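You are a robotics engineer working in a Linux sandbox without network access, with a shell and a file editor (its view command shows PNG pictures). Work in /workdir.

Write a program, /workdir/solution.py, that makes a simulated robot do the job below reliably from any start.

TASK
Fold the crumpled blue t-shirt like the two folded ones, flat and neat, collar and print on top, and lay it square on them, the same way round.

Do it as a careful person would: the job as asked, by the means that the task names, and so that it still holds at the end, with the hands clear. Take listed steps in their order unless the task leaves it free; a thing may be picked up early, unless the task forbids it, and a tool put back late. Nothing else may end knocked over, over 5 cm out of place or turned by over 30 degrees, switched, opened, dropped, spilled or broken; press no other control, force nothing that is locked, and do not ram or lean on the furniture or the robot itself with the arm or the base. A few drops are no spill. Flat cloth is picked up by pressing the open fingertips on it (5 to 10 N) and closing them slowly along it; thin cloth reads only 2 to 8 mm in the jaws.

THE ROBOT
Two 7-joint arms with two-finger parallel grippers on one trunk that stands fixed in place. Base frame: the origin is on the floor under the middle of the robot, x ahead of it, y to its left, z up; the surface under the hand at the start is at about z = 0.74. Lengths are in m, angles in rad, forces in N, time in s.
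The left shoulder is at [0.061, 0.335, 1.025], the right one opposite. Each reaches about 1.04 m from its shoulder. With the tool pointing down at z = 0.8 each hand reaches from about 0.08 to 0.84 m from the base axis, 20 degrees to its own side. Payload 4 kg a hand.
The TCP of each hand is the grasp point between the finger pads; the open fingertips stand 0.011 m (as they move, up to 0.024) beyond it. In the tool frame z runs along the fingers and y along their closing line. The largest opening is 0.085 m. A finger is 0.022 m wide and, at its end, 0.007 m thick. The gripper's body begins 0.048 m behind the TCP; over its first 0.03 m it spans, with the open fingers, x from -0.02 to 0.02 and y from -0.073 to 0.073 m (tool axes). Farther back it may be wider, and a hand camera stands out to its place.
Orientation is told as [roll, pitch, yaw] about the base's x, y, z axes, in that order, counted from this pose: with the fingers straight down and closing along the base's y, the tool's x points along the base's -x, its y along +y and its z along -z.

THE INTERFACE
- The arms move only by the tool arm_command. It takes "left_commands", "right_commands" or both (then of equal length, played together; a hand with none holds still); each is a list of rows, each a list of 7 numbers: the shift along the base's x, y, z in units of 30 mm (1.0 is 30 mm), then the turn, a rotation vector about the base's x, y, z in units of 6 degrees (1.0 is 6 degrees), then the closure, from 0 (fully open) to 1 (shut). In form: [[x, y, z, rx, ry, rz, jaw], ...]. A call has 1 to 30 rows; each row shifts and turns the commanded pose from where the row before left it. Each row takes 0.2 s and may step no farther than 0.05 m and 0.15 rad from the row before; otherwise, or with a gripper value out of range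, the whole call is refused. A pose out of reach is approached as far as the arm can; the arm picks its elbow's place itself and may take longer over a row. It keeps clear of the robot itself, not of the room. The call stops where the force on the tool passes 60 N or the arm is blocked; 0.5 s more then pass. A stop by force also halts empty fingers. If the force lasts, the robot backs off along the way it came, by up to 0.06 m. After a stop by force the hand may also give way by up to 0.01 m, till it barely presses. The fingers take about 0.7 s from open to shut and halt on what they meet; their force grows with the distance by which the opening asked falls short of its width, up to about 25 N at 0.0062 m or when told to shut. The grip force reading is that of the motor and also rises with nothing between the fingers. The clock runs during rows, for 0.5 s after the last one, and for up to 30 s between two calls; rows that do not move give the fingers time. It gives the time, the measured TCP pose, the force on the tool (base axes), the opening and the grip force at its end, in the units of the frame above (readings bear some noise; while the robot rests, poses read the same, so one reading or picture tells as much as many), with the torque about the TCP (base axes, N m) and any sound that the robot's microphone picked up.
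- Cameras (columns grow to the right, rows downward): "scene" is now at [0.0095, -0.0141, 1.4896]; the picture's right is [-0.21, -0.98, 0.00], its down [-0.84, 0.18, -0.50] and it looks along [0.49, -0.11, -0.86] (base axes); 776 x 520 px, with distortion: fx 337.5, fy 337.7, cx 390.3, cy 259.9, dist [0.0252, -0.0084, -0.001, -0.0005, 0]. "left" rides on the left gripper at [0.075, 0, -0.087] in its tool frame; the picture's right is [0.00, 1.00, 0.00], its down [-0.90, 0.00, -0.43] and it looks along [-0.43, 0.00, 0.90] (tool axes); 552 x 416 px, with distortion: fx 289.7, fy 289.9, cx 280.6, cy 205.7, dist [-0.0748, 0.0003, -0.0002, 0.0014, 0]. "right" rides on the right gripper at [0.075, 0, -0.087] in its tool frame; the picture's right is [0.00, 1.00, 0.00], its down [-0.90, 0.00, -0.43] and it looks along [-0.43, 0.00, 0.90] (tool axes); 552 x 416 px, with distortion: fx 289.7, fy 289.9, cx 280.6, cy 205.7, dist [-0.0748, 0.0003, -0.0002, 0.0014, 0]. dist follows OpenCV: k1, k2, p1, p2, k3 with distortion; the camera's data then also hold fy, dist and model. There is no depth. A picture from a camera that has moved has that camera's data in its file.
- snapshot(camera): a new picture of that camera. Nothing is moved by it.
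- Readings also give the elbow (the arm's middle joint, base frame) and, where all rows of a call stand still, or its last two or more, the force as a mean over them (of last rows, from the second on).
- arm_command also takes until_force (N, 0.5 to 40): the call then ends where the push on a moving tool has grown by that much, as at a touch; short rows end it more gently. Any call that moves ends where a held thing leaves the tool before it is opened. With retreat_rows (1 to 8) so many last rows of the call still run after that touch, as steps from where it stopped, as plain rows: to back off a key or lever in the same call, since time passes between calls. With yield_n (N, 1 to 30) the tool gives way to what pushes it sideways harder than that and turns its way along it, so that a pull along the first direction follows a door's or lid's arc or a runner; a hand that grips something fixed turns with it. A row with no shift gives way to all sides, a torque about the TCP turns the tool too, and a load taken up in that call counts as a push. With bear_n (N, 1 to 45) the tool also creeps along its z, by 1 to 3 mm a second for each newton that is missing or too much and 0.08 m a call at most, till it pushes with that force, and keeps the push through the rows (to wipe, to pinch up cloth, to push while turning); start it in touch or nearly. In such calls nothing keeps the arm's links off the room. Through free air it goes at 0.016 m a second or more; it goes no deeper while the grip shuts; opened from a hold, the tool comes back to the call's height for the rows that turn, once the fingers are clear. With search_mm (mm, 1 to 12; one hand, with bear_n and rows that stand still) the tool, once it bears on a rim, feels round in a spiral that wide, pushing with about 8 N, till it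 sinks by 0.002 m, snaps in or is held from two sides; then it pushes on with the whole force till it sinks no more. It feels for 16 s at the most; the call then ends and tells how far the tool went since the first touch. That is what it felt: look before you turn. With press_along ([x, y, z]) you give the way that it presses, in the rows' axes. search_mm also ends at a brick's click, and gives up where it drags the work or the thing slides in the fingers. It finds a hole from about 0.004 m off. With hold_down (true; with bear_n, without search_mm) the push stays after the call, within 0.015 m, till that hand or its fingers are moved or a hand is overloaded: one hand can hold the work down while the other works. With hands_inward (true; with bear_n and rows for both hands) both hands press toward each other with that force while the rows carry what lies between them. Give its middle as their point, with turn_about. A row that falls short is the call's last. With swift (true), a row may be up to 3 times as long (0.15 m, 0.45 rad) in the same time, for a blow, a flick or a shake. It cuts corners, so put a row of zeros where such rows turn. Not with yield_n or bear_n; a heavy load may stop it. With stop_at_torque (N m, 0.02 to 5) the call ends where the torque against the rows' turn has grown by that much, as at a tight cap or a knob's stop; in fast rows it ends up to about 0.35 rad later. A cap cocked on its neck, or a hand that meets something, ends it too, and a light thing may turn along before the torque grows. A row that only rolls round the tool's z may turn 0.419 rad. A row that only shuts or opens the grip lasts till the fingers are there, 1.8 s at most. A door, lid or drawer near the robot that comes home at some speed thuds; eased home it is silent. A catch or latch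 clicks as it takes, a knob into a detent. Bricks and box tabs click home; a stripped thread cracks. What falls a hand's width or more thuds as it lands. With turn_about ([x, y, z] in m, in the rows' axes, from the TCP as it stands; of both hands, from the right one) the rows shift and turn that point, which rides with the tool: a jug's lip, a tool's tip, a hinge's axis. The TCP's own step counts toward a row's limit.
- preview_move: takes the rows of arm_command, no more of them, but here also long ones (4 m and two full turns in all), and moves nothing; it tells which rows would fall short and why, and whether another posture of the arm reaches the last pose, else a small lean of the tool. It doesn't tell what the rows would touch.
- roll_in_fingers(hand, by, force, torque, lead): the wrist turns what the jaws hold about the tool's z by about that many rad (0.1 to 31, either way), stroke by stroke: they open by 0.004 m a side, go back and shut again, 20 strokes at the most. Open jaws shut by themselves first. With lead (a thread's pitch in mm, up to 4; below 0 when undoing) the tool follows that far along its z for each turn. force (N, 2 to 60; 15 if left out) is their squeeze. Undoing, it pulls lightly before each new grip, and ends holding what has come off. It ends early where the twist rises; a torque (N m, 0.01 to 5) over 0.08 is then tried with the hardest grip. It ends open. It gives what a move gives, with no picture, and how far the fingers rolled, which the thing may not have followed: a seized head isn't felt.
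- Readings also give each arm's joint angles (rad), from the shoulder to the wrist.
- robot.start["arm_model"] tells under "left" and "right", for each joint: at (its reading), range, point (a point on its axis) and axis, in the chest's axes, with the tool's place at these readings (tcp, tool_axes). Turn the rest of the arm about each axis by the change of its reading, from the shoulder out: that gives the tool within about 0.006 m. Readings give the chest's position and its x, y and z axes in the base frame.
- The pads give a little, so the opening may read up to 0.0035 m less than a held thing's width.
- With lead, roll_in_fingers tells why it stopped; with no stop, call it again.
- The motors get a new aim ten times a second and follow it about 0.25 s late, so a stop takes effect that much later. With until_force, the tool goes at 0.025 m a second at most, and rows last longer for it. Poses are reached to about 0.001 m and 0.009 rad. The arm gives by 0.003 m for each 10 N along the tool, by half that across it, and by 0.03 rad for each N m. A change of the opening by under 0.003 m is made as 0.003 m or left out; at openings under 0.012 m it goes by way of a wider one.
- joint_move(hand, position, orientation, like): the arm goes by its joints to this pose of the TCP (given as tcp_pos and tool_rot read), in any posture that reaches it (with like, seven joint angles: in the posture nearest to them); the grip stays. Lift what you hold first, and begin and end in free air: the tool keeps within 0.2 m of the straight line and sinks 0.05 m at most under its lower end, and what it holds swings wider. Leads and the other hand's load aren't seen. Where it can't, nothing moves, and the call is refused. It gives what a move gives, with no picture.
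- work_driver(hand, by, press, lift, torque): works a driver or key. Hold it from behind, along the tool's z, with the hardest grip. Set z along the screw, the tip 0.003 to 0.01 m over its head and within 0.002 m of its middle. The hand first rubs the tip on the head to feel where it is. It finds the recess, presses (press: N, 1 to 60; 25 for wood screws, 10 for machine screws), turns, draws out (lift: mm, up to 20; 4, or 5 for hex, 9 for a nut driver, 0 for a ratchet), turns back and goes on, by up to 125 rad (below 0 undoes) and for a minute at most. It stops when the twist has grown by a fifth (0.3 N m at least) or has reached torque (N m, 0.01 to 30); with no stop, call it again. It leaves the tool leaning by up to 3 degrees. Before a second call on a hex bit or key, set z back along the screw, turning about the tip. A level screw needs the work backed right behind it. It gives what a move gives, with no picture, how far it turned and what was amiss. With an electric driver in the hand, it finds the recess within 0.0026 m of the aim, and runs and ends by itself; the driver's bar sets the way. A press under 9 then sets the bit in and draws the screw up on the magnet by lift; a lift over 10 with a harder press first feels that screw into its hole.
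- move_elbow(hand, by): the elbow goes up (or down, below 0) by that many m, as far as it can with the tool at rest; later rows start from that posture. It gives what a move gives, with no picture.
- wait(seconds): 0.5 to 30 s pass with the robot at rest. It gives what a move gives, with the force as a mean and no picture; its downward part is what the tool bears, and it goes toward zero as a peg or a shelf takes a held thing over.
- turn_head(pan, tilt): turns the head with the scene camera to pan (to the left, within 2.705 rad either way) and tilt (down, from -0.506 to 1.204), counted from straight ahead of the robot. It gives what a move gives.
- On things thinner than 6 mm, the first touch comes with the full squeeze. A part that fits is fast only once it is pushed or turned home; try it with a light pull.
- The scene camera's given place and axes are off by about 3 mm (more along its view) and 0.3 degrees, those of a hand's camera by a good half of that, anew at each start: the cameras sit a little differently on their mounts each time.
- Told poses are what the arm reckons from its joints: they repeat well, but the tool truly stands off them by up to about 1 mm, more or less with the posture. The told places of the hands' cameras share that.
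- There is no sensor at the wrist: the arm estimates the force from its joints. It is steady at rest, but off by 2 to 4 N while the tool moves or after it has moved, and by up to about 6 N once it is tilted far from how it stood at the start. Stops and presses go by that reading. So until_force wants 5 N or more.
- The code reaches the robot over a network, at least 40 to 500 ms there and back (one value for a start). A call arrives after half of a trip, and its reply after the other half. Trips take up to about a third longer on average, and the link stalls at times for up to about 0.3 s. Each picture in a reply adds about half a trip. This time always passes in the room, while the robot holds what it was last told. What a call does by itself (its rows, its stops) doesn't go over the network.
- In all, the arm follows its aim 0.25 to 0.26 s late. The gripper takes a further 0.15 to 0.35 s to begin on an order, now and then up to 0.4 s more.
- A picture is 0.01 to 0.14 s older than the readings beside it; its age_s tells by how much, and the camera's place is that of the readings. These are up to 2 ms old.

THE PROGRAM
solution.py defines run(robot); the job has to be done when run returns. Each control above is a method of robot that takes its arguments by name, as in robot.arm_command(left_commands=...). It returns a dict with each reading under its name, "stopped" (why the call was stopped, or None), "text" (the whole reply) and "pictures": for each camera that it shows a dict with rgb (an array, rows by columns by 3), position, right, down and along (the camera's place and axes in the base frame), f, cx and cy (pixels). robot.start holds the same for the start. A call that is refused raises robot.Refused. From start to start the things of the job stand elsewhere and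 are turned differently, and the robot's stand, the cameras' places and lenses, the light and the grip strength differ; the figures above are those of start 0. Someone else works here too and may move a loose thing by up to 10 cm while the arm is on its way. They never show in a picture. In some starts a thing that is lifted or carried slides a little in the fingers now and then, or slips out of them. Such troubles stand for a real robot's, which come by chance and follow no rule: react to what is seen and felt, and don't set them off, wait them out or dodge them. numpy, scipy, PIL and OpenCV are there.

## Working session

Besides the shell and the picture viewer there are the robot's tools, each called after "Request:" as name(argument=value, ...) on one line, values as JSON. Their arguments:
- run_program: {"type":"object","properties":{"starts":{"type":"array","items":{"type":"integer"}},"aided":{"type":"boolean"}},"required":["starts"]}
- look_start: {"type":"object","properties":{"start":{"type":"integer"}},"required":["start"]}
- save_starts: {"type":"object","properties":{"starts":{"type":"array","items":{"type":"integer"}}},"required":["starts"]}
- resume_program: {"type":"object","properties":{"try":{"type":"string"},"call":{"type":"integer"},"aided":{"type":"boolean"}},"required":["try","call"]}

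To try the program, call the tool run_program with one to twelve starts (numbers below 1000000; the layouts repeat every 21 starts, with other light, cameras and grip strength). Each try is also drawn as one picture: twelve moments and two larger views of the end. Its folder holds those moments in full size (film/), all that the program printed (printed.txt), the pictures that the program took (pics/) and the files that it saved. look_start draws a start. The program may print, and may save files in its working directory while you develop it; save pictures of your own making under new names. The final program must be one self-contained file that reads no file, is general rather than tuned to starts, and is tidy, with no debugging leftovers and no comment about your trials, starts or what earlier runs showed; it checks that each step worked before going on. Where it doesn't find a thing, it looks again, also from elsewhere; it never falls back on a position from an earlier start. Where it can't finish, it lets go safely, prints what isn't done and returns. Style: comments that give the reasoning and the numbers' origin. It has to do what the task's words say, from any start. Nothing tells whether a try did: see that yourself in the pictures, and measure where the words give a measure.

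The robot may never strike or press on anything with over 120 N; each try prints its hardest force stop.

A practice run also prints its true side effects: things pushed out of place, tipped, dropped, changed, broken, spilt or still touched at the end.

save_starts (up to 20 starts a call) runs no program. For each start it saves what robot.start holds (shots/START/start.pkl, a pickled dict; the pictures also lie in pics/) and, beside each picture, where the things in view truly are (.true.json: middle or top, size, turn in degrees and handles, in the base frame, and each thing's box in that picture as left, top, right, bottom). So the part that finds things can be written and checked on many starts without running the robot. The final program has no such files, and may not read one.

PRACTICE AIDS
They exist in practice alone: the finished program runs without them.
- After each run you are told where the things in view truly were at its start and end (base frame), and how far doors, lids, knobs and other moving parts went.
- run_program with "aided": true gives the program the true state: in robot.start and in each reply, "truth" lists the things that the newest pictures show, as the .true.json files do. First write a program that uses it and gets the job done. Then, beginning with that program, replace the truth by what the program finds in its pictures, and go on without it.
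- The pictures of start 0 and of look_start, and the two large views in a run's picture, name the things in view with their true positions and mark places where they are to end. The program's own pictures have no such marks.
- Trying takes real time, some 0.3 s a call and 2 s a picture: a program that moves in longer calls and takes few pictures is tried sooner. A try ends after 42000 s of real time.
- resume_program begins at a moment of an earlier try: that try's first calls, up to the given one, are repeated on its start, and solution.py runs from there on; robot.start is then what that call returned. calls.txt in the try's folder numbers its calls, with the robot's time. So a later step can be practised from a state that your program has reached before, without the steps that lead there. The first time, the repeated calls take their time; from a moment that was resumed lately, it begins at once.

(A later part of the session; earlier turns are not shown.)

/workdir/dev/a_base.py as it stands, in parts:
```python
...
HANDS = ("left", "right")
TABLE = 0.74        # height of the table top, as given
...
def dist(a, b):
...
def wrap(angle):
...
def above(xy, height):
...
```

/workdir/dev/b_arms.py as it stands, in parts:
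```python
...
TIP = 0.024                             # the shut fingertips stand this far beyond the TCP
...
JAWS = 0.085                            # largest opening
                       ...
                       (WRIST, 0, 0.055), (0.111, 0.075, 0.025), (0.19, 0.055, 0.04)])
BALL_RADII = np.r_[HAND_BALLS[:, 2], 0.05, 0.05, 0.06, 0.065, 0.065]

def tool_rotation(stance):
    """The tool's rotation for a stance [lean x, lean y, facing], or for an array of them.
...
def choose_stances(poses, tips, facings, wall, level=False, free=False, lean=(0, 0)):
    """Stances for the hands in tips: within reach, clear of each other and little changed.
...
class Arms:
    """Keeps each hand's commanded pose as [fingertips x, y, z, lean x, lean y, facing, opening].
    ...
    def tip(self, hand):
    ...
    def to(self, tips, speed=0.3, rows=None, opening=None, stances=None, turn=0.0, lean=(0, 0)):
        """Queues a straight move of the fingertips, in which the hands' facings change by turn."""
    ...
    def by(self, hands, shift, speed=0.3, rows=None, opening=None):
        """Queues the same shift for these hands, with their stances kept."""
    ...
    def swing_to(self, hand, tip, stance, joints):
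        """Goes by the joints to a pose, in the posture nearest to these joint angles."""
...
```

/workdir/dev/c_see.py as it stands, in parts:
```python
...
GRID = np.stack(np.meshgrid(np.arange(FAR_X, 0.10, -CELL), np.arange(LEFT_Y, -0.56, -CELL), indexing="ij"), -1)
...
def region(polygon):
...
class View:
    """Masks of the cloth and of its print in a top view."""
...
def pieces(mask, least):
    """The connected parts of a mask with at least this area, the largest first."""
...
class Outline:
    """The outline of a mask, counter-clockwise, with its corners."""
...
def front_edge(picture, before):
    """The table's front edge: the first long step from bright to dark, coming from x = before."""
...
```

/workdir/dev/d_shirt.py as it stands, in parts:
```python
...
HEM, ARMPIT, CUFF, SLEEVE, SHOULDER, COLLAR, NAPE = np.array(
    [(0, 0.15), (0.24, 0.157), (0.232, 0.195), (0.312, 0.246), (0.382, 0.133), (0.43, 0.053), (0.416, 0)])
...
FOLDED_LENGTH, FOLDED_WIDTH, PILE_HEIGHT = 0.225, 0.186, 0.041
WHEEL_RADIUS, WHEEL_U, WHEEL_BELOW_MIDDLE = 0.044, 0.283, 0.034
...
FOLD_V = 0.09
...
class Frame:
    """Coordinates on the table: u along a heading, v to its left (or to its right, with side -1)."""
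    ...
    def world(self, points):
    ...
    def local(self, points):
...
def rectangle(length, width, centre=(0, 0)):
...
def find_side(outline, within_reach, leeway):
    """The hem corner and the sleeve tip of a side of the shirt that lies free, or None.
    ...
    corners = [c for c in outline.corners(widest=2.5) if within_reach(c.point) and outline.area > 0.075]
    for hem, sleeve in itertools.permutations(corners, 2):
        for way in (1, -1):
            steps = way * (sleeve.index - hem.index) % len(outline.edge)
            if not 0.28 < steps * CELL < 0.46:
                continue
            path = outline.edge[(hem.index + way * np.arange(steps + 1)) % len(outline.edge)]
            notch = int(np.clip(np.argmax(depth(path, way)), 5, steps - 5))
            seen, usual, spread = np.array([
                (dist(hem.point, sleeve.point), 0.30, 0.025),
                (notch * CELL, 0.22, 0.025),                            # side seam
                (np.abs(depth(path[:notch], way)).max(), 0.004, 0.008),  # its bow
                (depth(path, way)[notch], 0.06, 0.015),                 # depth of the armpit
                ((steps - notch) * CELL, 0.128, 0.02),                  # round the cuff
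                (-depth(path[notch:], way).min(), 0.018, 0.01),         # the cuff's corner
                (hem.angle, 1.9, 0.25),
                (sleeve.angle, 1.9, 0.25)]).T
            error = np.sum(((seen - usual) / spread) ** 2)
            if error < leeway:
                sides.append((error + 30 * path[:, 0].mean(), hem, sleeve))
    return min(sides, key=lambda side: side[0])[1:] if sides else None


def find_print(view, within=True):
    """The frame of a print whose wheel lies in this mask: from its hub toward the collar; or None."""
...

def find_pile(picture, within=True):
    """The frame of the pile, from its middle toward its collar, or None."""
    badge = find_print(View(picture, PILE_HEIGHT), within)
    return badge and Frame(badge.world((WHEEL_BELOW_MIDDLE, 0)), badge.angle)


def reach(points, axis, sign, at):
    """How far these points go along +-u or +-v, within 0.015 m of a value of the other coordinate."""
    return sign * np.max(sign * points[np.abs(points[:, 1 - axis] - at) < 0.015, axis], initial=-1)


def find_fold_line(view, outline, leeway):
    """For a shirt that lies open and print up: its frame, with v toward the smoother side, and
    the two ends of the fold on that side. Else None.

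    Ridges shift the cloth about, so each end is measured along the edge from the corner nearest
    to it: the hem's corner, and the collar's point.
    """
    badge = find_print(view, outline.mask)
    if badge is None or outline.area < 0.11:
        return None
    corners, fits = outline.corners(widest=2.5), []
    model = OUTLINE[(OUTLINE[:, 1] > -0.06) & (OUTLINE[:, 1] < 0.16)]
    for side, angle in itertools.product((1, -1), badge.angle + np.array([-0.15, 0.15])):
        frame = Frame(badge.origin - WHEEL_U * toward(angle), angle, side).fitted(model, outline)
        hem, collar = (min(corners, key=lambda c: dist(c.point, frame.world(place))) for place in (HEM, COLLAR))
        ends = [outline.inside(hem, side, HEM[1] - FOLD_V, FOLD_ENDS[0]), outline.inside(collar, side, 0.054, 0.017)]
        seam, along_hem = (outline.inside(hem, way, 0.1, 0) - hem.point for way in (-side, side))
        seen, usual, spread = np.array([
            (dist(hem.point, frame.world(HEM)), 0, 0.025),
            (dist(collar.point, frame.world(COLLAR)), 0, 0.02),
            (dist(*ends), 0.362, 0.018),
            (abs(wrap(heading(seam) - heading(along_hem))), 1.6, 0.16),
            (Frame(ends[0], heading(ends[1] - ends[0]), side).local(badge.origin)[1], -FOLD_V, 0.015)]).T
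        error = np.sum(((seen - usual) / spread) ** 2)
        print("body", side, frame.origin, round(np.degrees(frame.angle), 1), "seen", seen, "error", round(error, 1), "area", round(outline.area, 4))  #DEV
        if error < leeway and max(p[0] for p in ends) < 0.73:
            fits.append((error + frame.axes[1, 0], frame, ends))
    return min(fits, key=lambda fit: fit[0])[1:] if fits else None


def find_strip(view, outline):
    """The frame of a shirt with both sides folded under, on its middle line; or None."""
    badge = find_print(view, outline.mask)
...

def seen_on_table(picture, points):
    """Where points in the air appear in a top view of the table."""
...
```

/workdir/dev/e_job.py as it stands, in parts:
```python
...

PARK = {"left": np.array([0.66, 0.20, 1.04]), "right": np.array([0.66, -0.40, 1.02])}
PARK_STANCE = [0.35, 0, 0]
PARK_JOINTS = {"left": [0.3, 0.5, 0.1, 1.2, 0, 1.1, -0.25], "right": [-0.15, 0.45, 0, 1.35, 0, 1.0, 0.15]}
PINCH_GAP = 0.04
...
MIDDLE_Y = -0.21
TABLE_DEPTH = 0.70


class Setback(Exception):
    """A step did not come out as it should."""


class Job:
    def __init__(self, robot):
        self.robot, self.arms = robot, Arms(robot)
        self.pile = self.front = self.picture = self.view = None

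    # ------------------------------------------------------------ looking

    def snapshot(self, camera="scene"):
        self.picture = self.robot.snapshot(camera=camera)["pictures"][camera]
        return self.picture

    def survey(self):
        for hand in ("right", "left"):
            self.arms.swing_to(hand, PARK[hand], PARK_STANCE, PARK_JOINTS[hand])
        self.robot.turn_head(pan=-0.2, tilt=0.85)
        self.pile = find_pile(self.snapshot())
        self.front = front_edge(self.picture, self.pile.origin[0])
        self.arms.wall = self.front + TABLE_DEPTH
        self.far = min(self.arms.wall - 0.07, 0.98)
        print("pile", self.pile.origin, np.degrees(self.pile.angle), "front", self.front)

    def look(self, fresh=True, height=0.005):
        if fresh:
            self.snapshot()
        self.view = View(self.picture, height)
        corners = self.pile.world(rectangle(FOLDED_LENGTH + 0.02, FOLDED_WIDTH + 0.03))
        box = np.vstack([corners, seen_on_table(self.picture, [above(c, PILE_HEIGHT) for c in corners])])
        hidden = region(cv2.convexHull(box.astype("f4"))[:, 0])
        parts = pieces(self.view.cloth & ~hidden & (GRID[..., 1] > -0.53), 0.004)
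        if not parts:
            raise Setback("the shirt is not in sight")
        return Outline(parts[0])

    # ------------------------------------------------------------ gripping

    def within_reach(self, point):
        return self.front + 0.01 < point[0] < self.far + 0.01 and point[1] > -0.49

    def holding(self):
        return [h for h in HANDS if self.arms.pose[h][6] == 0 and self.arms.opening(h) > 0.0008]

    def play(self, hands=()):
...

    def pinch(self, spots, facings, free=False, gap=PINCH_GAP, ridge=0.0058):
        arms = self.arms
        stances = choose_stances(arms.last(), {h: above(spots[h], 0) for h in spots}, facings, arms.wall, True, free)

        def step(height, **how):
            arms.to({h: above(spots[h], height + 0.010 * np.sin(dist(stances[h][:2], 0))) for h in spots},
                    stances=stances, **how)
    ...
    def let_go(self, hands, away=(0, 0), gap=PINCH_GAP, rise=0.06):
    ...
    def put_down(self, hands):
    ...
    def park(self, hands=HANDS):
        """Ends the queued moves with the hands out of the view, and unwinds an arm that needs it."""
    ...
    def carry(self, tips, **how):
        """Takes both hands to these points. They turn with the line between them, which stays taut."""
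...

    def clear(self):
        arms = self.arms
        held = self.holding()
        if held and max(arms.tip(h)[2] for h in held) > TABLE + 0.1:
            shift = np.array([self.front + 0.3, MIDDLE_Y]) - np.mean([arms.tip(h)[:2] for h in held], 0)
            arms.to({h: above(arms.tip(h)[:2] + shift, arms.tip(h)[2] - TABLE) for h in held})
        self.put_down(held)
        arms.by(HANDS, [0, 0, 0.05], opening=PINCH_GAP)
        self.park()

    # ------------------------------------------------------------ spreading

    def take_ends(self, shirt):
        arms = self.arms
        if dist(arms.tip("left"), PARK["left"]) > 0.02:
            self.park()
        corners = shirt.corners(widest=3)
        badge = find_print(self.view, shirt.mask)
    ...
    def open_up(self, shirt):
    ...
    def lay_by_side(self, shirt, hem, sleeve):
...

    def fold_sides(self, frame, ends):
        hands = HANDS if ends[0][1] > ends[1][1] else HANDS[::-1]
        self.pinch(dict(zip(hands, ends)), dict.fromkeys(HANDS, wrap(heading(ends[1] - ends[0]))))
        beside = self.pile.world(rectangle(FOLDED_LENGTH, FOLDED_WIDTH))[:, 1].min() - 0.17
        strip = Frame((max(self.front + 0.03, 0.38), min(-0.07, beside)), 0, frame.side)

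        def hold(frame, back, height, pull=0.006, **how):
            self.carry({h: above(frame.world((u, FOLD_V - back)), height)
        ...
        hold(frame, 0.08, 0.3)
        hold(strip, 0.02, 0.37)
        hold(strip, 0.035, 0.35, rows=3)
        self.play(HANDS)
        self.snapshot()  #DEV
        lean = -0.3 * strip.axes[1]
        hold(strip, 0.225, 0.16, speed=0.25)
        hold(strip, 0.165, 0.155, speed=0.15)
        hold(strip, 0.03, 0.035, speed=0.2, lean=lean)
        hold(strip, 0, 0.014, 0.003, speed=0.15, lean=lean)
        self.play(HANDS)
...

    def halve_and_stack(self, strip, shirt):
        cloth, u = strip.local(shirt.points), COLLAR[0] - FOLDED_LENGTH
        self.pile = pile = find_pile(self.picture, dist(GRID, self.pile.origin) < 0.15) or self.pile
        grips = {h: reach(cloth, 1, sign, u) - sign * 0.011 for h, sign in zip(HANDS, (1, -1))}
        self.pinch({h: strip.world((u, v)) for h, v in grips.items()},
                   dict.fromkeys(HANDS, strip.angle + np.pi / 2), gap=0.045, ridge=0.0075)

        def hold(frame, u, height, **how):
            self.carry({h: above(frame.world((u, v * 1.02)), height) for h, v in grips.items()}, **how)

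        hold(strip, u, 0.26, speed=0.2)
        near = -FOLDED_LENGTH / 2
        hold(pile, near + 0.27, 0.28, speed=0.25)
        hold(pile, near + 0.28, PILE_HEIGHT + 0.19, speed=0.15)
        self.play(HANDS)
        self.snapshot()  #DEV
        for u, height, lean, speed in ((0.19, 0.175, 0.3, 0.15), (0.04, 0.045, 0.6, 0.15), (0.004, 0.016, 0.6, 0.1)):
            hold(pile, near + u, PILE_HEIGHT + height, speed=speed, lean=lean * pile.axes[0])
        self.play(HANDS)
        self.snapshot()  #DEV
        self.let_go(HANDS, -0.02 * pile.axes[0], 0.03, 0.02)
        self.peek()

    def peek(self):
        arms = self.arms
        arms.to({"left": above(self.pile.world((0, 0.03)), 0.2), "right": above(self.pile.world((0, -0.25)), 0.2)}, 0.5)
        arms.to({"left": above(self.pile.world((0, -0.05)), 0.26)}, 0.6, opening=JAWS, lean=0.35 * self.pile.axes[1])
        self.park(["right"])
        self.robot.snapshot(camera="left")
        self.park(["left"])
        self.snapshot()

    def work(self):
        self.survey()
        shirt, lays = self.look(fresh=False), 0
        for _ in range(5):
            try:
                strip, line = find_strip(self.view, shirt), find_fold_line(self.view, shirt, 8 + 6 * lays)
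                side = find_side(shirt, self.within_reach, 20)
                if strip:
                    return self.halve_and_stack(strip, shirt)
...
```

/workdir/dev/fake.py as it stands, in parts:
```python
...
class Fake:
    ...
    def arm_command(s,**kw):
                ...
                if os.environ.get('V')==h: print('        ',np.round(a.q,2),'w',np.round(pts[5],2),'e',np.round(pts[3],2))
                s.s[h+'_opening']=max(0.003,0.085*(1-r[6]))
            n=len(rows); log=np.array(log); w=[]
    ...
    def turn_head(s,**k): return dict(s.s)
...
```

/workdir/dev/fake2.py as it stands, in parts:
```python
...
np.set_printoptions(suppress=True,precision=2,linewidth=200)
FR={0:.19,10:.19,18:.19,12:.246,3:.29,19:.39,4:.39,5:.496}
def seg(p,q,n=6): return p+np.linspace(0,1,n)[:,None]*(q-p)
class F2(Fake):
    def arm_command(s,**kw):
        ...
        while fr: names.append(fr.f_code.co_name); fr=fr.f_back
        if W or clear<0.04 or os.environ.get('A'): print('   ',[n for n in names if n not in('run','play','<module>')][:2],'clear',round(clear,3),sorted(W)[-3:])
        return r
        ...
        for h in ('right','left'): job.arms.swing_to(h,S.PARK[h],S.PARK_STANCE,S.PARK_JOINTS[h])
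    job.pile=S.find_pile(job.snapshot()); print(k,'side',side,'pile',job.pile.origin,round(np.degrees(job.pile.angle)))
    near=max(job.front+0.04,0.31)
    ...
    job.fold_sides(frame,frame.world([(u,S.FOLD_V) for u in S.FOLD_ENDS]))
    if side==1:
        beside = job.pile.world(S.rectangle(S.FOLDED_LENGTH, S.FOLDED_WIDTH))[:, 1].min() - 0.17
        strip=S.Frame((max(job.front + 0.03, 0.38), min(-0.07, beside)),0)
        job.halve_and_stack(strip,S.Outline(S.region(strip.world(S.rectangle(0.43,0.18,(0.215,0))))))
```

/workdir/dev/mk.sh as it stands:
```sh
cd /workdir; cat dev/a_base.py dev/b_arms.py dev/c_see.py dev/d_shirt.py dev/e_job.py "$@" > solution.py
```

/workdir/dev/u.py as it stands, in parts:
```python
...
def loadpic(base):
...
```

```bash
cd /workdir; cp dev/e_job.py dev/old_e_job_014.py; cp dev/d_shirt.py dev/old_d_shirt_014.py
python3 - <<'EOF'
import re
p='dev/d_shirt.py'; s=open(p).read()
a=s.index('def find_pile'); b=s.index('def reach')
s=s[:a]+'''def find_pile(picture, within=True):
    """The frame of the pile, from its middle toward its collar, or None."""
    view = View(picture, PILE_HEIGHT)
    for _ in range(2):      # the crumpled shirt may show its wheel too, but not in a clean rectangle
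        badge = find_print(view, within)
        if badge is None:
            return None
        pile = Frame(badge.world((WHEEL_BELOW_MIDDLE, 0)), badge.angle)
        top, near, around = (region(pile.world(rectangle(FOLDED_LENGTH + extra, FOLDED_WIDTH + extra)))
                             for extra in (-0.03, 0.08, 0.12))
        if view.cloth[top].mean() > 0.95 and view.cloth[around & ~near].mean() < 0.25:
            return pile
        within = within & (dist(GRID, badge.origin) > WHEEL_RADIUS)
    return None


def misfit(measures):
    """Sum of squared deviations, from rows of (value seen, usual value, how much it varies)."""
    seen, usual, spread = np.array(measures).T
    return np.sum(((seen - usual) / spread) ** 2)


'''+s[b:]
a=s.index('def find_strip'); b=s.index('def seen_on_table')
s=s[:a]+'''def find_strip(view, outline, leeway):
    """The frame of a shirt with both sides folded under neatly, on its middle line; or None."""
    badge = find_print(view, outline.mask)
    if badge is None or not 0.06 < outline.area < 0.095:
        return None
    frame, stations = Frame(badge.world((-WHEEL_U, 0)), badge.angle), np.arange(0.03, 0.38, 0.03)
    for _ in range(3):
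        cloth = frame.local(outline.points)
        left, right = np.array([[reach(cloth, 1, sign, u) for u in stations] for sign in (1, -1)])
        slope, offset = np.polyfit(stations, (left + right) / 2, 1)
        frame = Frame(frame.world((frame.local(badge.origin)[0] - WHEEL_U, offset)), frame.angle + np.arctan(slope))
    top = [reach(cloth, 0, 1, v) for v in (-COLLAR[1], COLLAR[1])]
    hem = [reach(cloth, 0, -1, v) for v in (-0.06, 0, 0.06)]
    measures = [
        (np.median(left - right), 0.178, 0.007),
        (max(left.max() - np.median(left), np.median(right) - right.min()), 0.003, 0.004),  # what sticks out
        (np.median(left - right) - np.min(left - right), 0.008, 0.01),                      # taper
        (frame.local(badge.origin)[1], 0, 0.012),
        (wrap(badge.angle - frame.angle), 0, 0.12),
        (np.mean(top), COLLAR[0], 0.01),
        (top[1] - top[0], 0, 0.015),
        (np.mean(hem), -0.01, 0.012),
        (np.ptp(hem), 0.005, 0.012)]
    print("strip", frame.origin, round(np.degrees(frame.angle), 1), "L", left, "R", right, "\\n   strip measures", np.array(measures)[:, 0], "error", round(misfit(measures), 1), "area", round(outline.area, 4))  #DEV
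    return frame if misfit(measures) < leeway else None


def lies_square(picture, pile):
    """Whether a picture from straight above shows the folded shirt square on the pile."""
    view = View(picture, PILE_HEIGHT + 0.015)
    parts = pieces(view.cloth & (dist(GRID, pile.origin) < 0.25), 0.02)
    badge = find_print(View(picture, PILE_HEIGHT + 0.03), dist(GRID, pile.origin) < 0.15)
    if not parts or badge is None:
        return False
    cloth = pile.local(GRID[parts[0]])
    overhang = np.abs(cloth).max(0) - [FOLDED_LENGTH / 2, FOLDED_WIDTH / 2]
    offset = pile.local(badge.origin) + [WHEEL_BELOW_MIDDLE, 0]
    print("packet u", cloth[:, 0].min().round(3), cloth[:, 0].max().round(3), "v", cloth[:, 1].min().round(3), cloth[:, 1].max().round(3), "overhang", overhang, "wheel", offset, round(np.degrees(wrap(badge.angle - pile.angle)), 1))  #DEV
    return overhang.max() < 0.025 and np.abs(offset).max() < 0.025 and abs(wrap(badge.angle - pile.angle)) < 0.25


'''+s[b:]
s=s.replace('''            seen, usual, spread = np.array([
                (dist(hem.point, sleeve.point), 0.30, 0.025),''','''            error = misfit([
                (dist(hem.point, sleeve.point), 0.30, 0.025),''').replace('''                (sleeve.angle, 1.9, 0.25)]).T
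            error = np.sum(((seen - usual) / spread) ** 2)
''','''                (sleeve.angle, 1.9, 0.25)])
''')
s=s.replace('''        seen, usual, spread = np.array([
            (dist(hem.point, frame.world(HEM)), 0, 0.025),''','''        measures = [
            (dist(hem.point, frame.world(HEM)), 0, 0.025),''').replace('''-FOLD_V, 0.015)]).T
        error = np.sum(((seen - usual) / spread) ** 2)
''','''-FOLD_V, 0.015)]
        error = misfit(measures)
''').replace('"seen", seen, "error", round(error, 1), "area", round(outline.area, 4))  #DEV\n        if error < leeway and max','"seen", np.array(measures)[:, 0], "error", round(error, 1), "area", round(outline.area, 4))  #DEV\n        if error < leeway and max')
open(p,'w').write(s)

p='dev/e_job.py'; s=open(p).read()
s=s.replace('PARK = {"left": np.array([0.66, 0.20, 1.04])','PARK = {"left": np.array([0.66, 0.12, 1.04])').replace('"left": [0.3, 0.5, 0.1, 1.2, 0, 1.1, -0.25]','"left": [0.2, 0.5, 0.1, 1.2, 0, 1.1, -0.3]')
s=s.replace('TABLE_DEPTH = 0.70\n','''TABLE_DEPTH = 0.70
HEAD_POSES = ((-0.2, 0.85), (0.15, 1.05), (-0.5, 1.05), (-0.1, 0.6))
HAND_CAMERA = np.array([0.075, 0, -0.087 - TIP])
ROUNDS = 10
''')
a=s.index('class Job:'); b=s.index('    # ------------------------------------------------------------ gripping')
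s=s[:a]+'''class Job:
    def __init__(self, robot):
        self.robot, self.arms = robot, Arms(robot)
        self.pile = self.front = self.far = self.head = self.picture = self.view = None
        self.stacked = False

    # ------------------------------------------------------------ looking

    def snapshot(self, head=HEAD_POSES[0]):
        if head != self.head:
            self.robot.turn_head(pan=head[0], tilt=head[1])
        self.head, self.picture = head, self.robot.snapshot(camera="scene")["pictures"]["scene"]
        return self.picture

    def search(self, find, fresh=True):
        """What find makes of a picture. If that is None, it is tried with the head turned elsewhere."""
        found = None if fresh else find(self.picture)
        for head in HEAD_POSES:
            if found is None:
                found = find(self.snapshot(head))
        return found

    def survey(self):
        for hand in ("right", "left"):
            self.arms.swing_to(hand, PARK[hand], PARK_STANCE, PARK_JOINTS[hand])
        self.pile = self.search(find_pile)
        if self.pile is None:
            raise GiveUp("the pile of folded shirts is not in sight")
        self.front = self.search(lambda picture: front_edge(picture, self.pile.origin[0]), fresh=False)
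        if self.front is None:
            raise GiveUp("the table's front edge is not in sight")
        self.arms.wall = self.front + TABLE_DEPTH
        self.far = min(self.arms.wall - 0.07, 0.98)
        print("pile", self.pile.origin, np.degrees(self.pile.angle), "front", self.front)  #DEV

    def follow_pile(self, picture):
        """Takes note if the pile was moved, which may be by 0.1 m."""
        pile = find_pile(picture, dist(GRID, self.pile.origin) < 0.17)
        print("pile now", pile and (pile.origin, np.degrees(pile.angle)))  #DEV
        if pile and dist(pile.origin, self.pile.origin) > 0.01:
            self.pile = pile
        return pile

    def find_shirt(self, picture, height=0.005):
        self.view = View(picture, height)
        corners = self.pile.world(rectangle(FOLDED_LENGTH + 0.02, FOLDED_WIDTH + 0.03))
        box = np.vstack([corners, seen_on_table(picture, [above(c, PILE_HEIGHT) for c in corners])])
        hidden = region(cv2.convexHull(box.astype("f4"))[:, 0])
        parts = pieces(self.view.cloth & ~hidden & (GRID[..., 1] > -0.53), 0.004)
        return Outline(parts[0]) if parts else None

    def look(self):
        shirt = self.search(self.find_shirt)
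        if shirt is None:
            raise Setback("the shirt is not in sight")
        return shirt

'''+s[b:]
s=s.replace('''class Job:''','''class GiveUp(Exception):
    """The job cannot be finished."""


class Job:''',1)
s=s.replace('def pinch(self, spots, facings, free=False, gap=PINCH_GAP, ridge=0.0058):','def pinch(self, spots, facings, free=False, gap=PINCH_GAP, ridge=0.0058, floor=0.0):')
s=s.replace('{h: above(spots[h], 0) for h in spots}, facings','{h: above(spots[h], floor) for h in spots}, facings').replace('above(spots[h], height + 0.010','above(spots[h], floor + height + 0.010')
a=s.index('    def clear(self):'); b=s.index('    # ------------------------------------------------------------ spreading')
s=s[:a]+'''    def clear(self):
        """Lays down what the hands hold, in the middle of the table if it is aloft, and parks them."""
        arms = self.arms
        held = self.holding()
        tips = np.array([arms.tip(h) for h in held])
        if held and tips[:, 2].max() > TABLE + PILE_HEIGHT:
            for hand in set(HANDS) - set(held):
                arms.by([hand], [0, 0, 0.05], opening=PINCH_GAP)
                self.park([hand])
            middle = np.array([max(self.front + 0.3, 0.55), MIDDLE_Y])
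            for at, height in ((tips.mean(0)[:2], 0.4), (middle, 0.4), (middle - [0.1, 0], 0.025)):
                arms.to({h: above(at + (tip - tips.mean(0))[:2], height) for h, tip in zip(held, tips)})
        self.put_down(held)
        arms.by(HANDS, [0, 0, 0.05], opening=PINCH_GAP)
        self.park()

'''+s[b:]
s=s.replace('''        strip = Frame((max(self.front + 0.03, 0.38), min(-0.07, beside)), 0, frame.side)
''','''        angle = 0.0 if frame.side > 0 else -0.5
        strip = Frame((max(self.front + 0.03, 0.38) - 0.08 * angle, min(-0.07, beside)), angle, frame.side)
''')
s=s.replace('''        hold(strip, 0.02, 0.37)
        hold(strip, 0.035, 0.35, rows=3)
        self.play(HANDS)
        self.snapshot()  #DEV
        lean = -0.3 * strip.axes[1]
        hold(strip, 0.225, 0.16, speed=0.25)
        hold(strip, 0.165, 0.155, speed=0.15)
        hold(strip, 0.03, 0.035, speed=0.2, lean=lean)
''','''        hold(strip, -0.015, 0.365)
        hold(strip, 0, 0.345, rows=3)
        self.play(HANDS)
        lean = -0.3 * strip.axes[1]
        hold(strip, 0.205, 0.14, speed=0.25)
        hold(strip, 0.15, 0.138, speed=0.15)
        hold(strip, 0.03, 0.035, speed=0.2, lean=lean)
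''')
a=s.index('    def halve_and_stack')
s=s[:a]+'''    def halve_and_stack(self, strip, shirt):
        cloth, u = strip.local(shirt.points), WHEEL_U - 0.088
        grips = {h: reach(cloth, 1, sign, u) - sign * 0.011 for h, sign in zip(HANDS, (1, -1))}
        hands = HANDS
        for floor in (0, -0.001, -0.002):
            if floor:
                self.arms.by(hands, 0, rows=1, opening=0.05)
                self.arms.by(hands, [0, 0, 0.03], rows=1)
            self.pinch({h: strip.world((u, grips[h])) for h in hands}, dict.fromkeys(hands, strip.angle + np.pi / 2),
                       gap=0.045 - 5 * floor, ridge=0.0075, floor=floor)
            hands = [h for h in hands if self.arms.opening(h) < 0.0038]
            if not hands:
                break

        def hold(frame, u, height, **how):
            self.carry({h: above(frame.world((u, v * 1.02)), height) for h, v in grips.items()}, **how)

        hold(strip, u, 0.28, speed=0.2)
        self.play(HANDS)
        self.follow_pile(self.snapshot())
        pile, near = self.pile, -FOLDED_LENGTH / 2
        hold(pile, near + 0.285, 0.295, speed=0.25)
        hold(pile, near + 0.265, PILE_HEIGHT + 0.18, speed=0.15)
        self.play(HANDS)
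        self.snapshot()  #DEV
        for u, height, lean, speed in ((0.185, 0.16, 0.3, 0.15), (0.045, 0.045, 0.6, 0.15), (0.011, 0.016, 0.6, 0.1)):
            hold(pile, near + u, PILE_HEIGHT + height, speed=speed, lean=lean * pile.axes[0])
        self.play(HANDS)
        self.stacked = True
        self.let_go(HANDS, -0.02 * pile.axes[0], 0.03, 0.02)
        self.arms.to({"left": above(pile.world((0, 0.03)), 0.2), "right": above(pile.world((0, -0.25)), 0.2)}, 0.5)

    def peek(self):
        """A picture of the pile from straight above, by the left hand's camera."""
        arms, eye = self.arms, above(self.pile.origin, 0.4)
        wish = {"left": np.r_[eye, 0.3 * self.pile.axes[1], self.pile.angle + np.pi / 2, JAWS],
                "right": np.r_[PARK["right"], PARK_STANCE, JAWS]}
        stance = choose_stances(wish, {"left": eye - [0, 0, 0.125]}, {"left": wish["left"][5]}, arms.wall,
                                lean=wish["left"][3:5])["left"]
        arms.to({"left": eye - tool_rotation(stance).apply(HAND_CAMERA), "right": PARK["right"]}, 0.5,
                opening=JAWS, stances={"left": stance, "right": PARK_STANCE})
        self.play()
        return self.robot.snapshot(camera="left")["pictures"]["left"]

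    def take_off_pile(self):
        self.pinch({"left": self.pile.world((0.03, 0))}, {"left": 0.0}, free=True, floor=PILE_HEIGHT + 0.003)
        self.stacked = False
        self.arms.by(["left"], [0, 0, 0.1])
        self.play(["left"])
        self.clear()

    def work(self):
        self.survey()
        tried, fresh = collections.Counter(), False
        for rounds_left in range(ROUNDS, 0, -1):
            try:
                if self.stacked:
                    square = lies_square(self.peek(), self.pile)
                    if square or rounds_left < 6:
                        self.park()
                        self.snapshot()  #DEV
                        if square:
                            return
                        raise GiveUp("the shirt lies on the pile, but not square")
                    self.take_off_pile()
                    tried.clear()
                bare = self.follow_pile(self.snapshot()) if fresh else self.pile
                shirt, fresh = self.search(self.find_shirt, fresh=False), True
                if shirt is None:
                    if bare:
                        raise GiveUp("the shirt is not in sight")
                    self.take_off_pile()
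                    continue
                line = tried["fold"] < 2 and find_fold_line(self.view, shirt, 8 + 6 * tried["lay"])
                side = tried["lay"] < 2 and find_side(shirt, self.within_reach, 20)
                view, strip = self.view, None
                if tried["fold"] and tried["stack"] < 2:
                    thick = self.find_shirt(self.picture, 0.015)
                    strip = find_strip(self.view, thick, 40)
                self.view = view
                if strip:
                    tried["stack"] += 1
                    self.halve_and_stack(strip, thick)
                elif line:
                    tried["fold"] += 1
                    self.fold_sides(*line)
                elif side:
                    tried["lay"] += 1
                    self.lay_by_side(shirt, *side)
                else:
                    tried.clear()
                    self.open_up(shirt)
            except (Setback, self.robot.Refused) as trouble:
                print("Setback:", trouble)
                self.clear()
        raise GiveUp("the shirt could not be folded neatly")


def run(robot):
    job = Job(robot)
    try:
        job.work()
    except (GiveUp, robot.Refused) as reason:
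        print("Not done:", reason)
        job.clear()
'''
open(p,'w').write(s)
EOF
sed -i 's/job.pile=S.find_pile(job.snapshot())/job.pile=S.find_pile(job.snapshot()); job.follow_pile=lambda p:None/' dev/fake2.py
python3 - <<'EOF'
p='/workdir/dev/fake2.py'; s=open(p).read()
a=s.index('    if side==1:')
s=s[:a]+'''    beside = job.pile.world(S.rectangle(S.FOLDED_LENGTH, S.FOLDED_WIDTH))[:, 1].min() - 0.17
    ang=0 if side>0 else -0.5
    strip=S.Frame((max(job.front + 0.03, 0.38)-0.08*ang, min(-0.07, beside)),ang)
    job.halve_and_stack(strip,S.Outline(S.region(strip.world(S.rectangle(0.43,0.18,(0.215,0))))))
    job.robot.snapshot=lambda camera:dict(pictures={camera:None}); job.peek()
    if side==1: job.take_off_pile()
'''
s=s.replace("FR={0:.19,10:.19,18:.19,12:.246,3:.29,19:.39,4:.39,5:.496}","FR={k:f for f,ks in {.19:(0,1,10,11,15,18),.246:(9,12),.29:(2,3,6,7,8,13,14,17),.39:(4,16,19),.496:(5,)}.items() for k in ks}")
open(p,'w').write(s)
EOF
sed -i 's/max(0.003,0.085/max(0.004,0.085/' dev/fake.py
sh dev/mk.sh; python3 dev/fake2.py 0 10 19 5 16 4 2>&1 | tail -60
```

```text
0 side -1 pile [0.44 0.21] 0
side lay -1.0 ink 99 span 0.3006659275674582
0 side 1 pile [0.44 0.21] 0
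side lay -1.0 ink 99 span 0.30066592756745814
    ['fold_sides'] clear 0.048 ['right limit 0.85', 'right limit 0.87']
    ['park', 'clear'] clear 0.139 ['left limit 0.86', 'left limit 0.87']
10 side -1 pile [0.51 0.23] 29
side lay -1.0 ink 99 span 0.3006659275674582
    ['park', 'fold_sides'] clear 0.037 []
    ['peek'] clear 0.057 ['left limit 0.86']
10 side 1 pile [0.51 0.23] 29
side lay -1.0 ink 99 span 0.30066592756745814
    ['fold_sides'] clear 0.064 ['right limit 0.85', 'right limit 0.87']
    ['peek'] clear 0.055 ['left limit 0.86']
19 side -1 pile [0.62 0.2 ] -29
side lay -1.0 ink 99 span 0.3006659275674582
    ['park', 'fold_sides'] clear 0.038 []
    ['pinch', 'halve_and_stack'] clear 0.121 ['left short 0.354 limit 1.00', 'left short 0.389 limit 1.00', 'left short 0.451 limit 1.00']
    ['halve_and_stack'] clear 0.056 ['left short 0.151']
    ['peek'] clear 0.039 []
19 side 1 pile [0.62 0.2 ] -29
side lay -1.0 ink 99 span 0.30066592756745814
Traceback (most recent call last):
  File "/workdir/dev/fake2.py", line 30, in <module>
    job.pile=S.find_pile(job.snapshot()); job.follow_pile=lambda p:None; print(k,'side',side,'pile',job.pile.origin,round(np.degrees(job.pile.angle)))
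                                                                                                    ^^^^^^^^^^^^^^^
AttributeError: 'NoneType' object has no attribute 'origin'
```

```bash
cd /workdir; cat > dev/t14.py <<'EOF'
exec(open('dev/load.py').read())
fs=[f'shots/{k}/pics/000_scene.png' for k in range(20)]+[sorted(glob.glob(d+'/pics/*scene.png'))[1] for d in sorted(glob.glob('runs/01*'))]
for f in fs:
    p=loadpic(f[:-4]); view=View(p,PILE_HEIGHT); b=find_print(view)
    if b is None: print(f,None); continue
    pile=Frame(b.world((WHEEL_BELOW_MIDDLE,0)),b.angle)
    top, near, around = (region(pile.world(rectangle(FOLDED_LENGTH + extra, FOLDED_WIDTH + extra))) for extra in (-0.03, 0.08, 0.12))
    print(f,pile.origin.round(3),round(np.degrees(pile.angle)),view.cloth[top].mean().round(3),view.cloth[around&~near].mean().round(3))
EOF
python3 dev/t14.py; cat dev/load.py; V=left python3 dev/fake2.py 19 2>&1 | grep -B22 -m1 "pinch', 'halve"
```

```text
shots/0/pics/000_scene.png [0.436 0.211] 0 0.971 0.0
shots/1/pics/000_scene.png [0.534 0.23 ] -10 0.966 0.0
shots/2/pics/000_scene.png [0.525 0.2  ] -4 0.966 0.0
shots/3/pics/000_scene.png [0.491 0.255] 4 0.964 0.0
shots/4/pics/000_scene.png [0.711 0.194] -19 0.912 0.0
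shots/5/pics/000_scene.png [0.683 0.245] 8 0.926 0.0
shots/6/pics/000_scene.png [0.518 0.217] -24 0.973 0.0
shots/7/pics/000_scene.png [0.475 0.248] -9 0.971 0.0
shots/8/pics/000_scene.png [0.627 0.232] -20 0.966 0.0
shots/9/pics/000_scene.png [0.446 0.228] 14 0.958 0.0
shots/10/pics/000_scene.png [0.514 0.225] 29 0.964 0.0
shots/11/pics/000_scene.png [0.479 0.179] 7 0.974 0.058
shots/12/pics/000_scene.png [0.493 0.259] 4 0.955 0.0
shots/13/pics/000_scene.png [0.571 0.191] 20 0.958 0.026
shots/14/pics/000_scene.png [0.594 0.254] -9 0.963 0.0
shots/15/pics/000_scene.png [0.527 0.209] -6 0.959 0.0
shots/16/pics/000_scene.png [0.684 0.197] -24 0.831 0.0
shots/17/pics/000_scene.png [0.522 0.23 ] 22 0.964 0.0
shots/18/pics/000_scene.png [0.396 0.212] 25 0.968 0.009
shots/19/pics/000_scene.png [0.625 0.205] -29 0.97 0.0
runs/010_start12/pics/025_scene.png [0.493 0.258] 3 0.967 0.0
runs/011_start0/pics/044_scene.png [0.435 0.211] 0 0.97 0.0
runs/012_start10/pics/006_scene.png [0.513 0.227] 30 0.965 0.0
runs/012_start16/pics/006_scene.png [0.684 0.197] -24 0.93 0.0
runs/012_start3/pics/006_scene.png [0.491 0.255] 4 0.962 0.0
runs/012_start9/pics/006_scene.png [0.448 0.226] 14 0.962 0.0
runs/013_start10/pics/006_scene.png [0.513 0.227] 29 0.965 0.0
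runs/013_start16/pics/006_scene.png [0.684 0.197] -24 0.941 0.0
runs/013_start5/pics/006_scene.png [0.683 0.244] 7 0.947 0.0
runs/013_start9/pics/006_scene.png [0.448 0.226] 14 0.963 0.0
runs/014_start10/pics/006_scene.png [0.513 0.227] 29 0.965 0.0
runs/014_start16/pics/006_scene.png [0.684 0.197] -24 0.941 0.0
runs/014_start5/pics/006_scene.png [0.683 0.244] 7 0.947 0.0
runs/014_start9/pics/006_scene.png [0.448 0.227] 14 0.961 0.0
import sys,glob,json,time,pickle,re; sys.path.insert(0,'dev')
exec(''.join(open(f'dev/{n}.py').read() for n in ('a_base','b_arms','c_see','d_shirt')))
from u import loadpic
np.set_printoptions(suppress=True,precision=4,linewidth=200)
def px(q): return cells(q).round().astype(int)
19 side -1 pile [0.62 0.2 ] -29
    ['pinch', '<lambda>'] clear 0.191 ['6  1.1   0.01  0.94 -0.01  1.1  -0.55] w [ 0.58 -0.07  1.07] e [0.36 0.1  1.21]', '6  1.1   0.02  0.94 -0.02  1.1  -0.54] w [ 0.58 -0.07  1.07] e [0.36 0.1  1.21]', '6  1.11  0.01  0.94 -0.01  1.1  -0.55] w [ 0.58 -0.07  1.07] e [0.36 0.1  1.21]']
side lay -1.0 ink 99 span 0.3006659275674582
    ['lay_by_side'] clear 0.191 ['8  0.77  0.07  0.91  0.08  0.52 -0.32] w [0.6  0.06 1.29] e [0.32 0.2  1.33]', '8  0.78  0.07  0.95  0.06  0.88 -0.42] w [0.58 0.01 1.27] e [0.31 0.17 1.32]', '9  0.71 -0.04  1.17  0.01  0.21 -0.18] w [0.59 0.1  1.25] e [0.32 0.23 1.34]']
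    ['park', 'lay_by_side'] clear 0.221 ['7  0.71  0.06  1.69  0.01  0.57 -0.42] w [0.42 0.01 1.11] e [0.26 0.14 1.34]', '7  0.76  0.06  1.71  0.01  0.5  -0.42] w [0.42 0.01 1.08] e [0.27 0.13 1.33]', '8  0.54  0.11  1.53  0.03  0.86 -0.41] w [0.46 0.04 1.23] e [0.23 0.2  1.38]']
    ['pinch', 'fold_sides'] clear 0.228 ['9  0.85 -0.14  1.15  0.15  1.1   0.67] w [0.57 0.01 1.17] e [0.34 0.19 1.3 ]', '9  0.94 -0.2   1.11  0.18  1.1   0.88] w [ 0.58 -0.01  1.13] e [0.36 0.18 1.27]', '9  1.   -0.18  1.15  0.18  1.    0.88] w [ 0.58 -0.01  1.08] e [0.37 0.17 1.25]']
    ['fold_sides'] clear 0.109 ['9  0.75 -0.11  0.72  0.14  1.42  1.  ] w [0.58 0.02 1.36] e [0.32 0.2  1.33]', '9  0.76 -0.12  0.86  0.14  1.33  0.98] w [0.58 0.02 1.32] e [0.32 0.2  1.33]', '9  0.79 -0.13  0.96  0.14  1.25  0.95] w [0.58 0.01 1.27] e [0.32 0.19 1.32]']
    ['fold_sides'] clear 0.069 ['8  0.8   0.01  1.19  0.03  1.16 -0.29] w [ 0.48 -0.08  1.19] e [0.28 0.12 1.32]', '8  1.18  0.1   0.75  0.1   1.39 -0.56] w [ 0.4  -0.26  1.08] e [ 0.25 -0.01  1.19]', '9  0.63 -0.03  1.21 -0.05  1.21 -0.2 ] w [ 0.48 -0.03  1.28] e [0.26 0.18 1.36]']
    ['park', 'fold_sides'] clear 0.038 ['4  0.54  0.25  1.14 -0.01  1.14 -0.34] w [0.55 0.12 1.35] e [0.25 0.22 1.38]', '8  1.18  0.11  0.75  0.09  1.39 -0.56] w [ 0.4  -0.26  1.08] e [ 0.25 -0.01  1.19]', '9  0.71  0.21  1.12  0.1   1.24 -0.51] w [ 0.47 -0.08  1.27] e [0.24 0.12 1.34]']
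    ['pinch', 'halve_and_stack'] clear 0.121 ['left short 0.354 limit 1.00', 'left short 0.389 limit 1.00', 'left short 0.451 limit 1.00']
```

```bash
cd /workdir; sed -i 's/view.cloth\[top\].mean() > 0.95/view.cloth[top].mean() > 0.7/' dev/d_shirt.py; sh dev/mk.sh; cat > /tmp/dbg.py <<'EOF'
import sys; sys.argv=['x']
exec(open('dev/fake2.py').read())
k=19
f=Fake(k,[f'shots/{k}/pics/000_scene.png']); job=S.Job(f); job.front=FR[k]; job.arms.wall=job.front+0.7
for h in ('right','left'): job.arms.swing_to(h,S.PARK[h],S.PARK_STANCE,S.PARK_JOINTS[h])
strip=S.Frame((0.46,-0.11),-0.5)
os.environ['V']='left'
job.pinch({h:strip.world((0.195,v)) for h,v in zip(S.HANDS,(0.08,-0.08))},dict.fromkeys(S.HANDS,strip.angle+np.pi/2))
print(job.arms.pose)
EOF
python3 /tmp/dbg.py 2>&1 | head -40
```

```text
q [-0.16  0.45 -0.02  1.34 -0.05  1.    0.16]
q [ 0.45  0.54  0.07  1.14  0.1   1.14 -0.42]
         [ 0.47  0.67  0.08  1.03 -0.01  1.2  -0.62] w [0.58 0.09 1.32] e [0.3  0.22 1.35]
         [ 0.48  0.82  0.08  0.88 -0.12  1.26 -0.83] w [0.62 0.06 1.27] e [0.33 0.19 1.31]
         [ 0.49  0.99  0.08  0.68 -0.22  1.36 -1.06] w [0.65 0.03 1.23] e [0.37 0.17 1.26]
         [ 0.49  1.23  0.06  0.32 -0.32  1.54 -1.32] w [0.69 0.   1.17] e [0.41 0.15 1.17]
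         [ 0.47  1.8   0.03  0.03 -0.48  2.04 -1.84] w [0.69 0.   0.85] e [0.43 0.15 0.93]
         [ 0.49  1.87  0.08  0.03 -0.53  2.04 -1.98] w [0.68 0.   0.8 ] e [0.42 0.15 0.9 ]
         [ 0.47  1.88  0.15  0.03 -0.59  2.04 -2.02] w [0.68 0.02 0.79] e [0.42 0.15 0.9 ]
         [ 0.44  1.89  0.21  0.03 -0.67  2.04 -2.09] w [0.69 0.03 0.78] e [0.42 0.16 0.89]
         [ 0.4   1.9   0.3   0.03 -0.79  2.04 -2.16] w [0.7  0.06 0.77] e [0.43 0.18 0.89]
         [ 0.37  1.93  0.38  0.03 -0.89  2.04 -2.31] w [0.7  0.08 0.75] e [0.43 0.19 0.87]
         [ 0.32  1.96  0.48  0.03 -1.    2.04 -2.46] w [0.7  0.12 0.73] e [0.43 0.21 0.86]
         [ 0.25  2.01  0.57  0.03 -1.14  2.04 -2.67] w [0.7  0.17 0.7 ] e [0.43 0.24 0.84]
         [ 0.14  2.1   0.68  0.03 -1.29  2.04 -2.97] w [0.68 0.25 0.64] e [0.42 0.29 0.81]
         [ 0.05  2.13  0.81  0.03 -1.44  2.04 -3.05] w [0.67 0.31 0.62] e [0.41 0.32 0.8 ]
     WARN left short 0.455 row 13 limit 1.00
{'left': array([ 0.67, -0.13,  0.74, -0.17, -0.32,  1.07,  0.  ]), 'right': array([ 0.59, -0.27,  0.74,  0.03,  0.05,  1.07,  0.  ])}
```

```bash
cd /workdir; python3 - <<'EOF'
p='dev/e_job.py'; s=open(p).read()
a=s.index('        beside = self.pile.world'); b=s.index('        def hold(frame, back')
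s=s[:a]+'''        strip = self.strip_place(frame.side)

'''+s[b:]
s=s.replace('''    def fold_sides(self''','''    def strip_place(self, side):
        """Where the shirt is to lie with its sides folded: beside the pile, its collar away from the robot."""
        place = Frame((max(self.front + 0.045, 0.38), 0), 0.0 if side > 0 else -0.25)
        room = place.local(self.pile.world(rectangle(FOLDED_LENGTH, FOLDED_WIDTH)))[:, 1].min() - FOLD_V - 0.055
        y = min(room / np.cos(place.angle), -0.05 if side > 0 else 0.0)
        return Frame(place.origin + [0, y], place.angle, side)

    def fold_sides(self''')
open(p,'w').write(s)
p='dev/b_arms.py'; s=open(p).read()
s=s.replace("0.05, 0.05, 0.06, 0.065, 0.065]","0.06, 0.07, 0.085, 0.08, 0.07]")
open(p,'w').write(s)
p='dev/fake2.py'; s=open(p).read()
a=s.index('    beside = job'); b=s.index('    job.halve_and')
s=s[:a]+"    strip=job.strip_place(side); strip=S.Frame(strip.origin,strip.angle); print('   strip',strip.origin)\n"+s[b:]
s=s.replace("clear<0.04","clear<0.02")
open(p,'w').write(s)
EOF
sh dev/mk.sh; (python3 dev/fake2.py 0 1 2 3 4 5 6 7 8 9 > /tmp/a.txt 2>&1 &  python3 dev/fake2.py 10 11 12 13 14 15 16 17 18 19 > /tmp/b.txt 2>&1; wait); cat /tmp/a.txt /tmp/b.txt | grep -v "side lay" | sed -z 's/\n   strip/ strip/g' | cut -c1-170
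```

```text
0 side -1 pile [0.44 0.21] 0 strip [ 0.38 -0.05]
0 side 1 pile [0.44 0.21] 0
    ['fold_sides'] clear 0.052 ['right limit 0.85', 'right limit 0.86'] strip [ 0.38 -0.05]
    ['park', 'clear'] clear 0.139 ['left limit 0.86', 'left limit 0.87']
1 side -1 pile [0.53 0.23] -10 strip [0.38 0.  ]
1 side 1 pile [0.53 0.23] -10
    ['fold_sides'] clear 0.052 ['right limit 0.85', 'right limit 0.86'] strip [ 0.38 -0.05]
2 side -1 pile [0.53 0.2 ] -4 strip [ 0.38 -0.03]
2 side 1 pile [0.53 0.2 ] -4
    ['fold_sides'] clear 0.052 ['right limit 0.86'] strip [ 0.38 -0.05]
3 side -1 pile [0.49 0.26] 4 strip [0.38 0.  ]
3 side 1 pile [0.49 0.26] 4
    ['fold_sides'] clear 0.052 ['right limit 0.86'] strip [ 0.38 -0.05]
    ['park', 'clear'] clear 0.133 ['left limit 0.86']
4 side -1 pile [0.71 0.19] -19 strip [0.43 0.  ]
4 side 1 pile [0.71 0.19] -19 strip [ 0.43 -0.08]
5 side -1 pile [0.68 0.25] 8 strip [ 0.54 -0.  ]
    ['pinch', 'halve_and_stack'] clear 0.122 ['left short 0.266 limit 1.00', 'left short 0.270 limit 1.00', 'left short 0.300 limit 1.00']
    ['peek'] clear 0.055 ['left limit 0.88']
5 side 1 pile [0.68 0.25] 8 strip [ 0.54 -0.05]
    ['peek'] clear 0.053 ['left limit 0.88']
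6 side -1 pile [0.52 0.22] -24 strip [ 0.38 -0.01]
6 side 1 pile [0.52 0.22] -24
    ['fold_sides'] clear 0.055 ['right limit 0.85', 'right limit 0.86'] strip [ 0.38 -0.06]
7 side -1 pile [0.47 0.25] -9 strip [0.38 0.  ]
7 side 1 pile [0.47 0.25] -9
    ['fold_sides'] clear 0.052 ['right limit 0.86'] strip [ 0.38 -0.05]
    ['park', 'clear'] clear 0.133 ['left limit 0.86']
8 side -1 pile [0.63 0.23] -20 strip [0.38 0.  ]
8 side 1 pile [0.63 0.23] -20
    ['fold_sides'] clear 0.052 ['right limit 0.86'] strip [ 0.38 -0.05]
9 side -1 pile [0.45 0.23] 14 strip [ 0.38 -0.04]
9 side 1 pile [0.45 0.23] 14
    ['fold_sides'] clear 0.052 ['right limit 0.85', 'right limit 0.86'] strip [ 0.38 -0.05]
    ['park', 'clear'] clear 0.139 ['left limit 0.86', 'left limit 0.88']
10 side -1 pile [0.51 0.23] 29 strip [ 0.38 -0.04]
    ['peek'] clear 0.057 ['left limit 0.86']
10 side 1 pile [0.51 0.23] 29
    ['fold_sides'] clear 0.054 ['right limit 0.85', 'right limit 0.86'] strip [ 0.38 -0.06]
    ['peek'] clear 0.055 ['left limit 0.86']
11 side -1 pile [0.48 0.18] 7 strip [ 0.38 -0.08]
11 side 1 pile [0.48 0.18] 7
    ['fold_sides'] clear 0.047 ['right limit 0.85', 'right limit 0.87'] strip [ 0.38 -0.07]
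12 side -1 pile [0.49 0.26] 4 strip [0.38 0.  ]
12 side 1 pile [0.49 0.26] 4
    ['fold_sides'] clear 0.052 ['right limit 0.85', 'right limit 0.86'] strip [ 0.38 -0.05]
    ['park', 'clear'] clear 0.139 ['left limit 0.86']
13 side -1 pile [0.57 0.19] 20 strip [ 0.38 -0.06]
    ['peek'] clear 0.061 ['left limit 0.89']
13 side 1 pile [0.57 0.19] 20
    ['fold_sides'] clear 0.051 ['right limit 0.85', 'right limit 0.86'] strip [ 0.38 -0.08]
    ['peek'] clear 0.059 ['left limit 0.89']
    ['pinch', 'take_off_pile'] clear 0.342 ['left limit 0.86']
    ['park', 'clear'] clear 0.133 ['left limit 0.86']
14 side -1 pile [0.59 0.25] -9 strip [0.38 0.  ]
14 side 1 pile [0.59 0.25] -9
    ['fold_sides'] clear 0.052 ['right limit 0.86'] strip [ 0.38 -0.05]
15 side -1 pile [0.53 0.21] -6 strip [ 0.38 -0.01]
15 side 1 pile [0.53 0.21] -6
    ['fold_sides'] clear 0.052 ['right limit 0.85', 'right limit 0.86'] strip [ 0.38 -0.05]
16 side -1 pile [0.68 0.2 ] -24 strip [ 0.43 -0.  ]
16 side 1 pile [0.68 0.2 ] -24 strip [ 0.43 -0.08]
17 side -1 pile [0.52 0.23] 22 strip [ 0.38 -0.03]
17 side 1 pile [0.52 0.23] 22
    ['fold_sides'] clear 0.052 ['right limit 0.86'] strip [ 0.38 -0.05]
18 side -1 pile [0.4  0.21] 25 strip [ 0.38 -0.08]
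18 side 1 pile [0.4  0.21] 25
    ['fold_sides'] clear 0.049 ['right limit 0.86', 'right limit 0.87'] strip [ 0.38 -0.07]
    ['park', 'clear'] clear 0.113 ['left limit 0.86']
19 side -1 pile [0.62 0.2 ] -29 strip [ 0.43 -0.02]
19 side 1 pile [0.62 0.2 ] -29 strip [ 0.43 -0.08]
```

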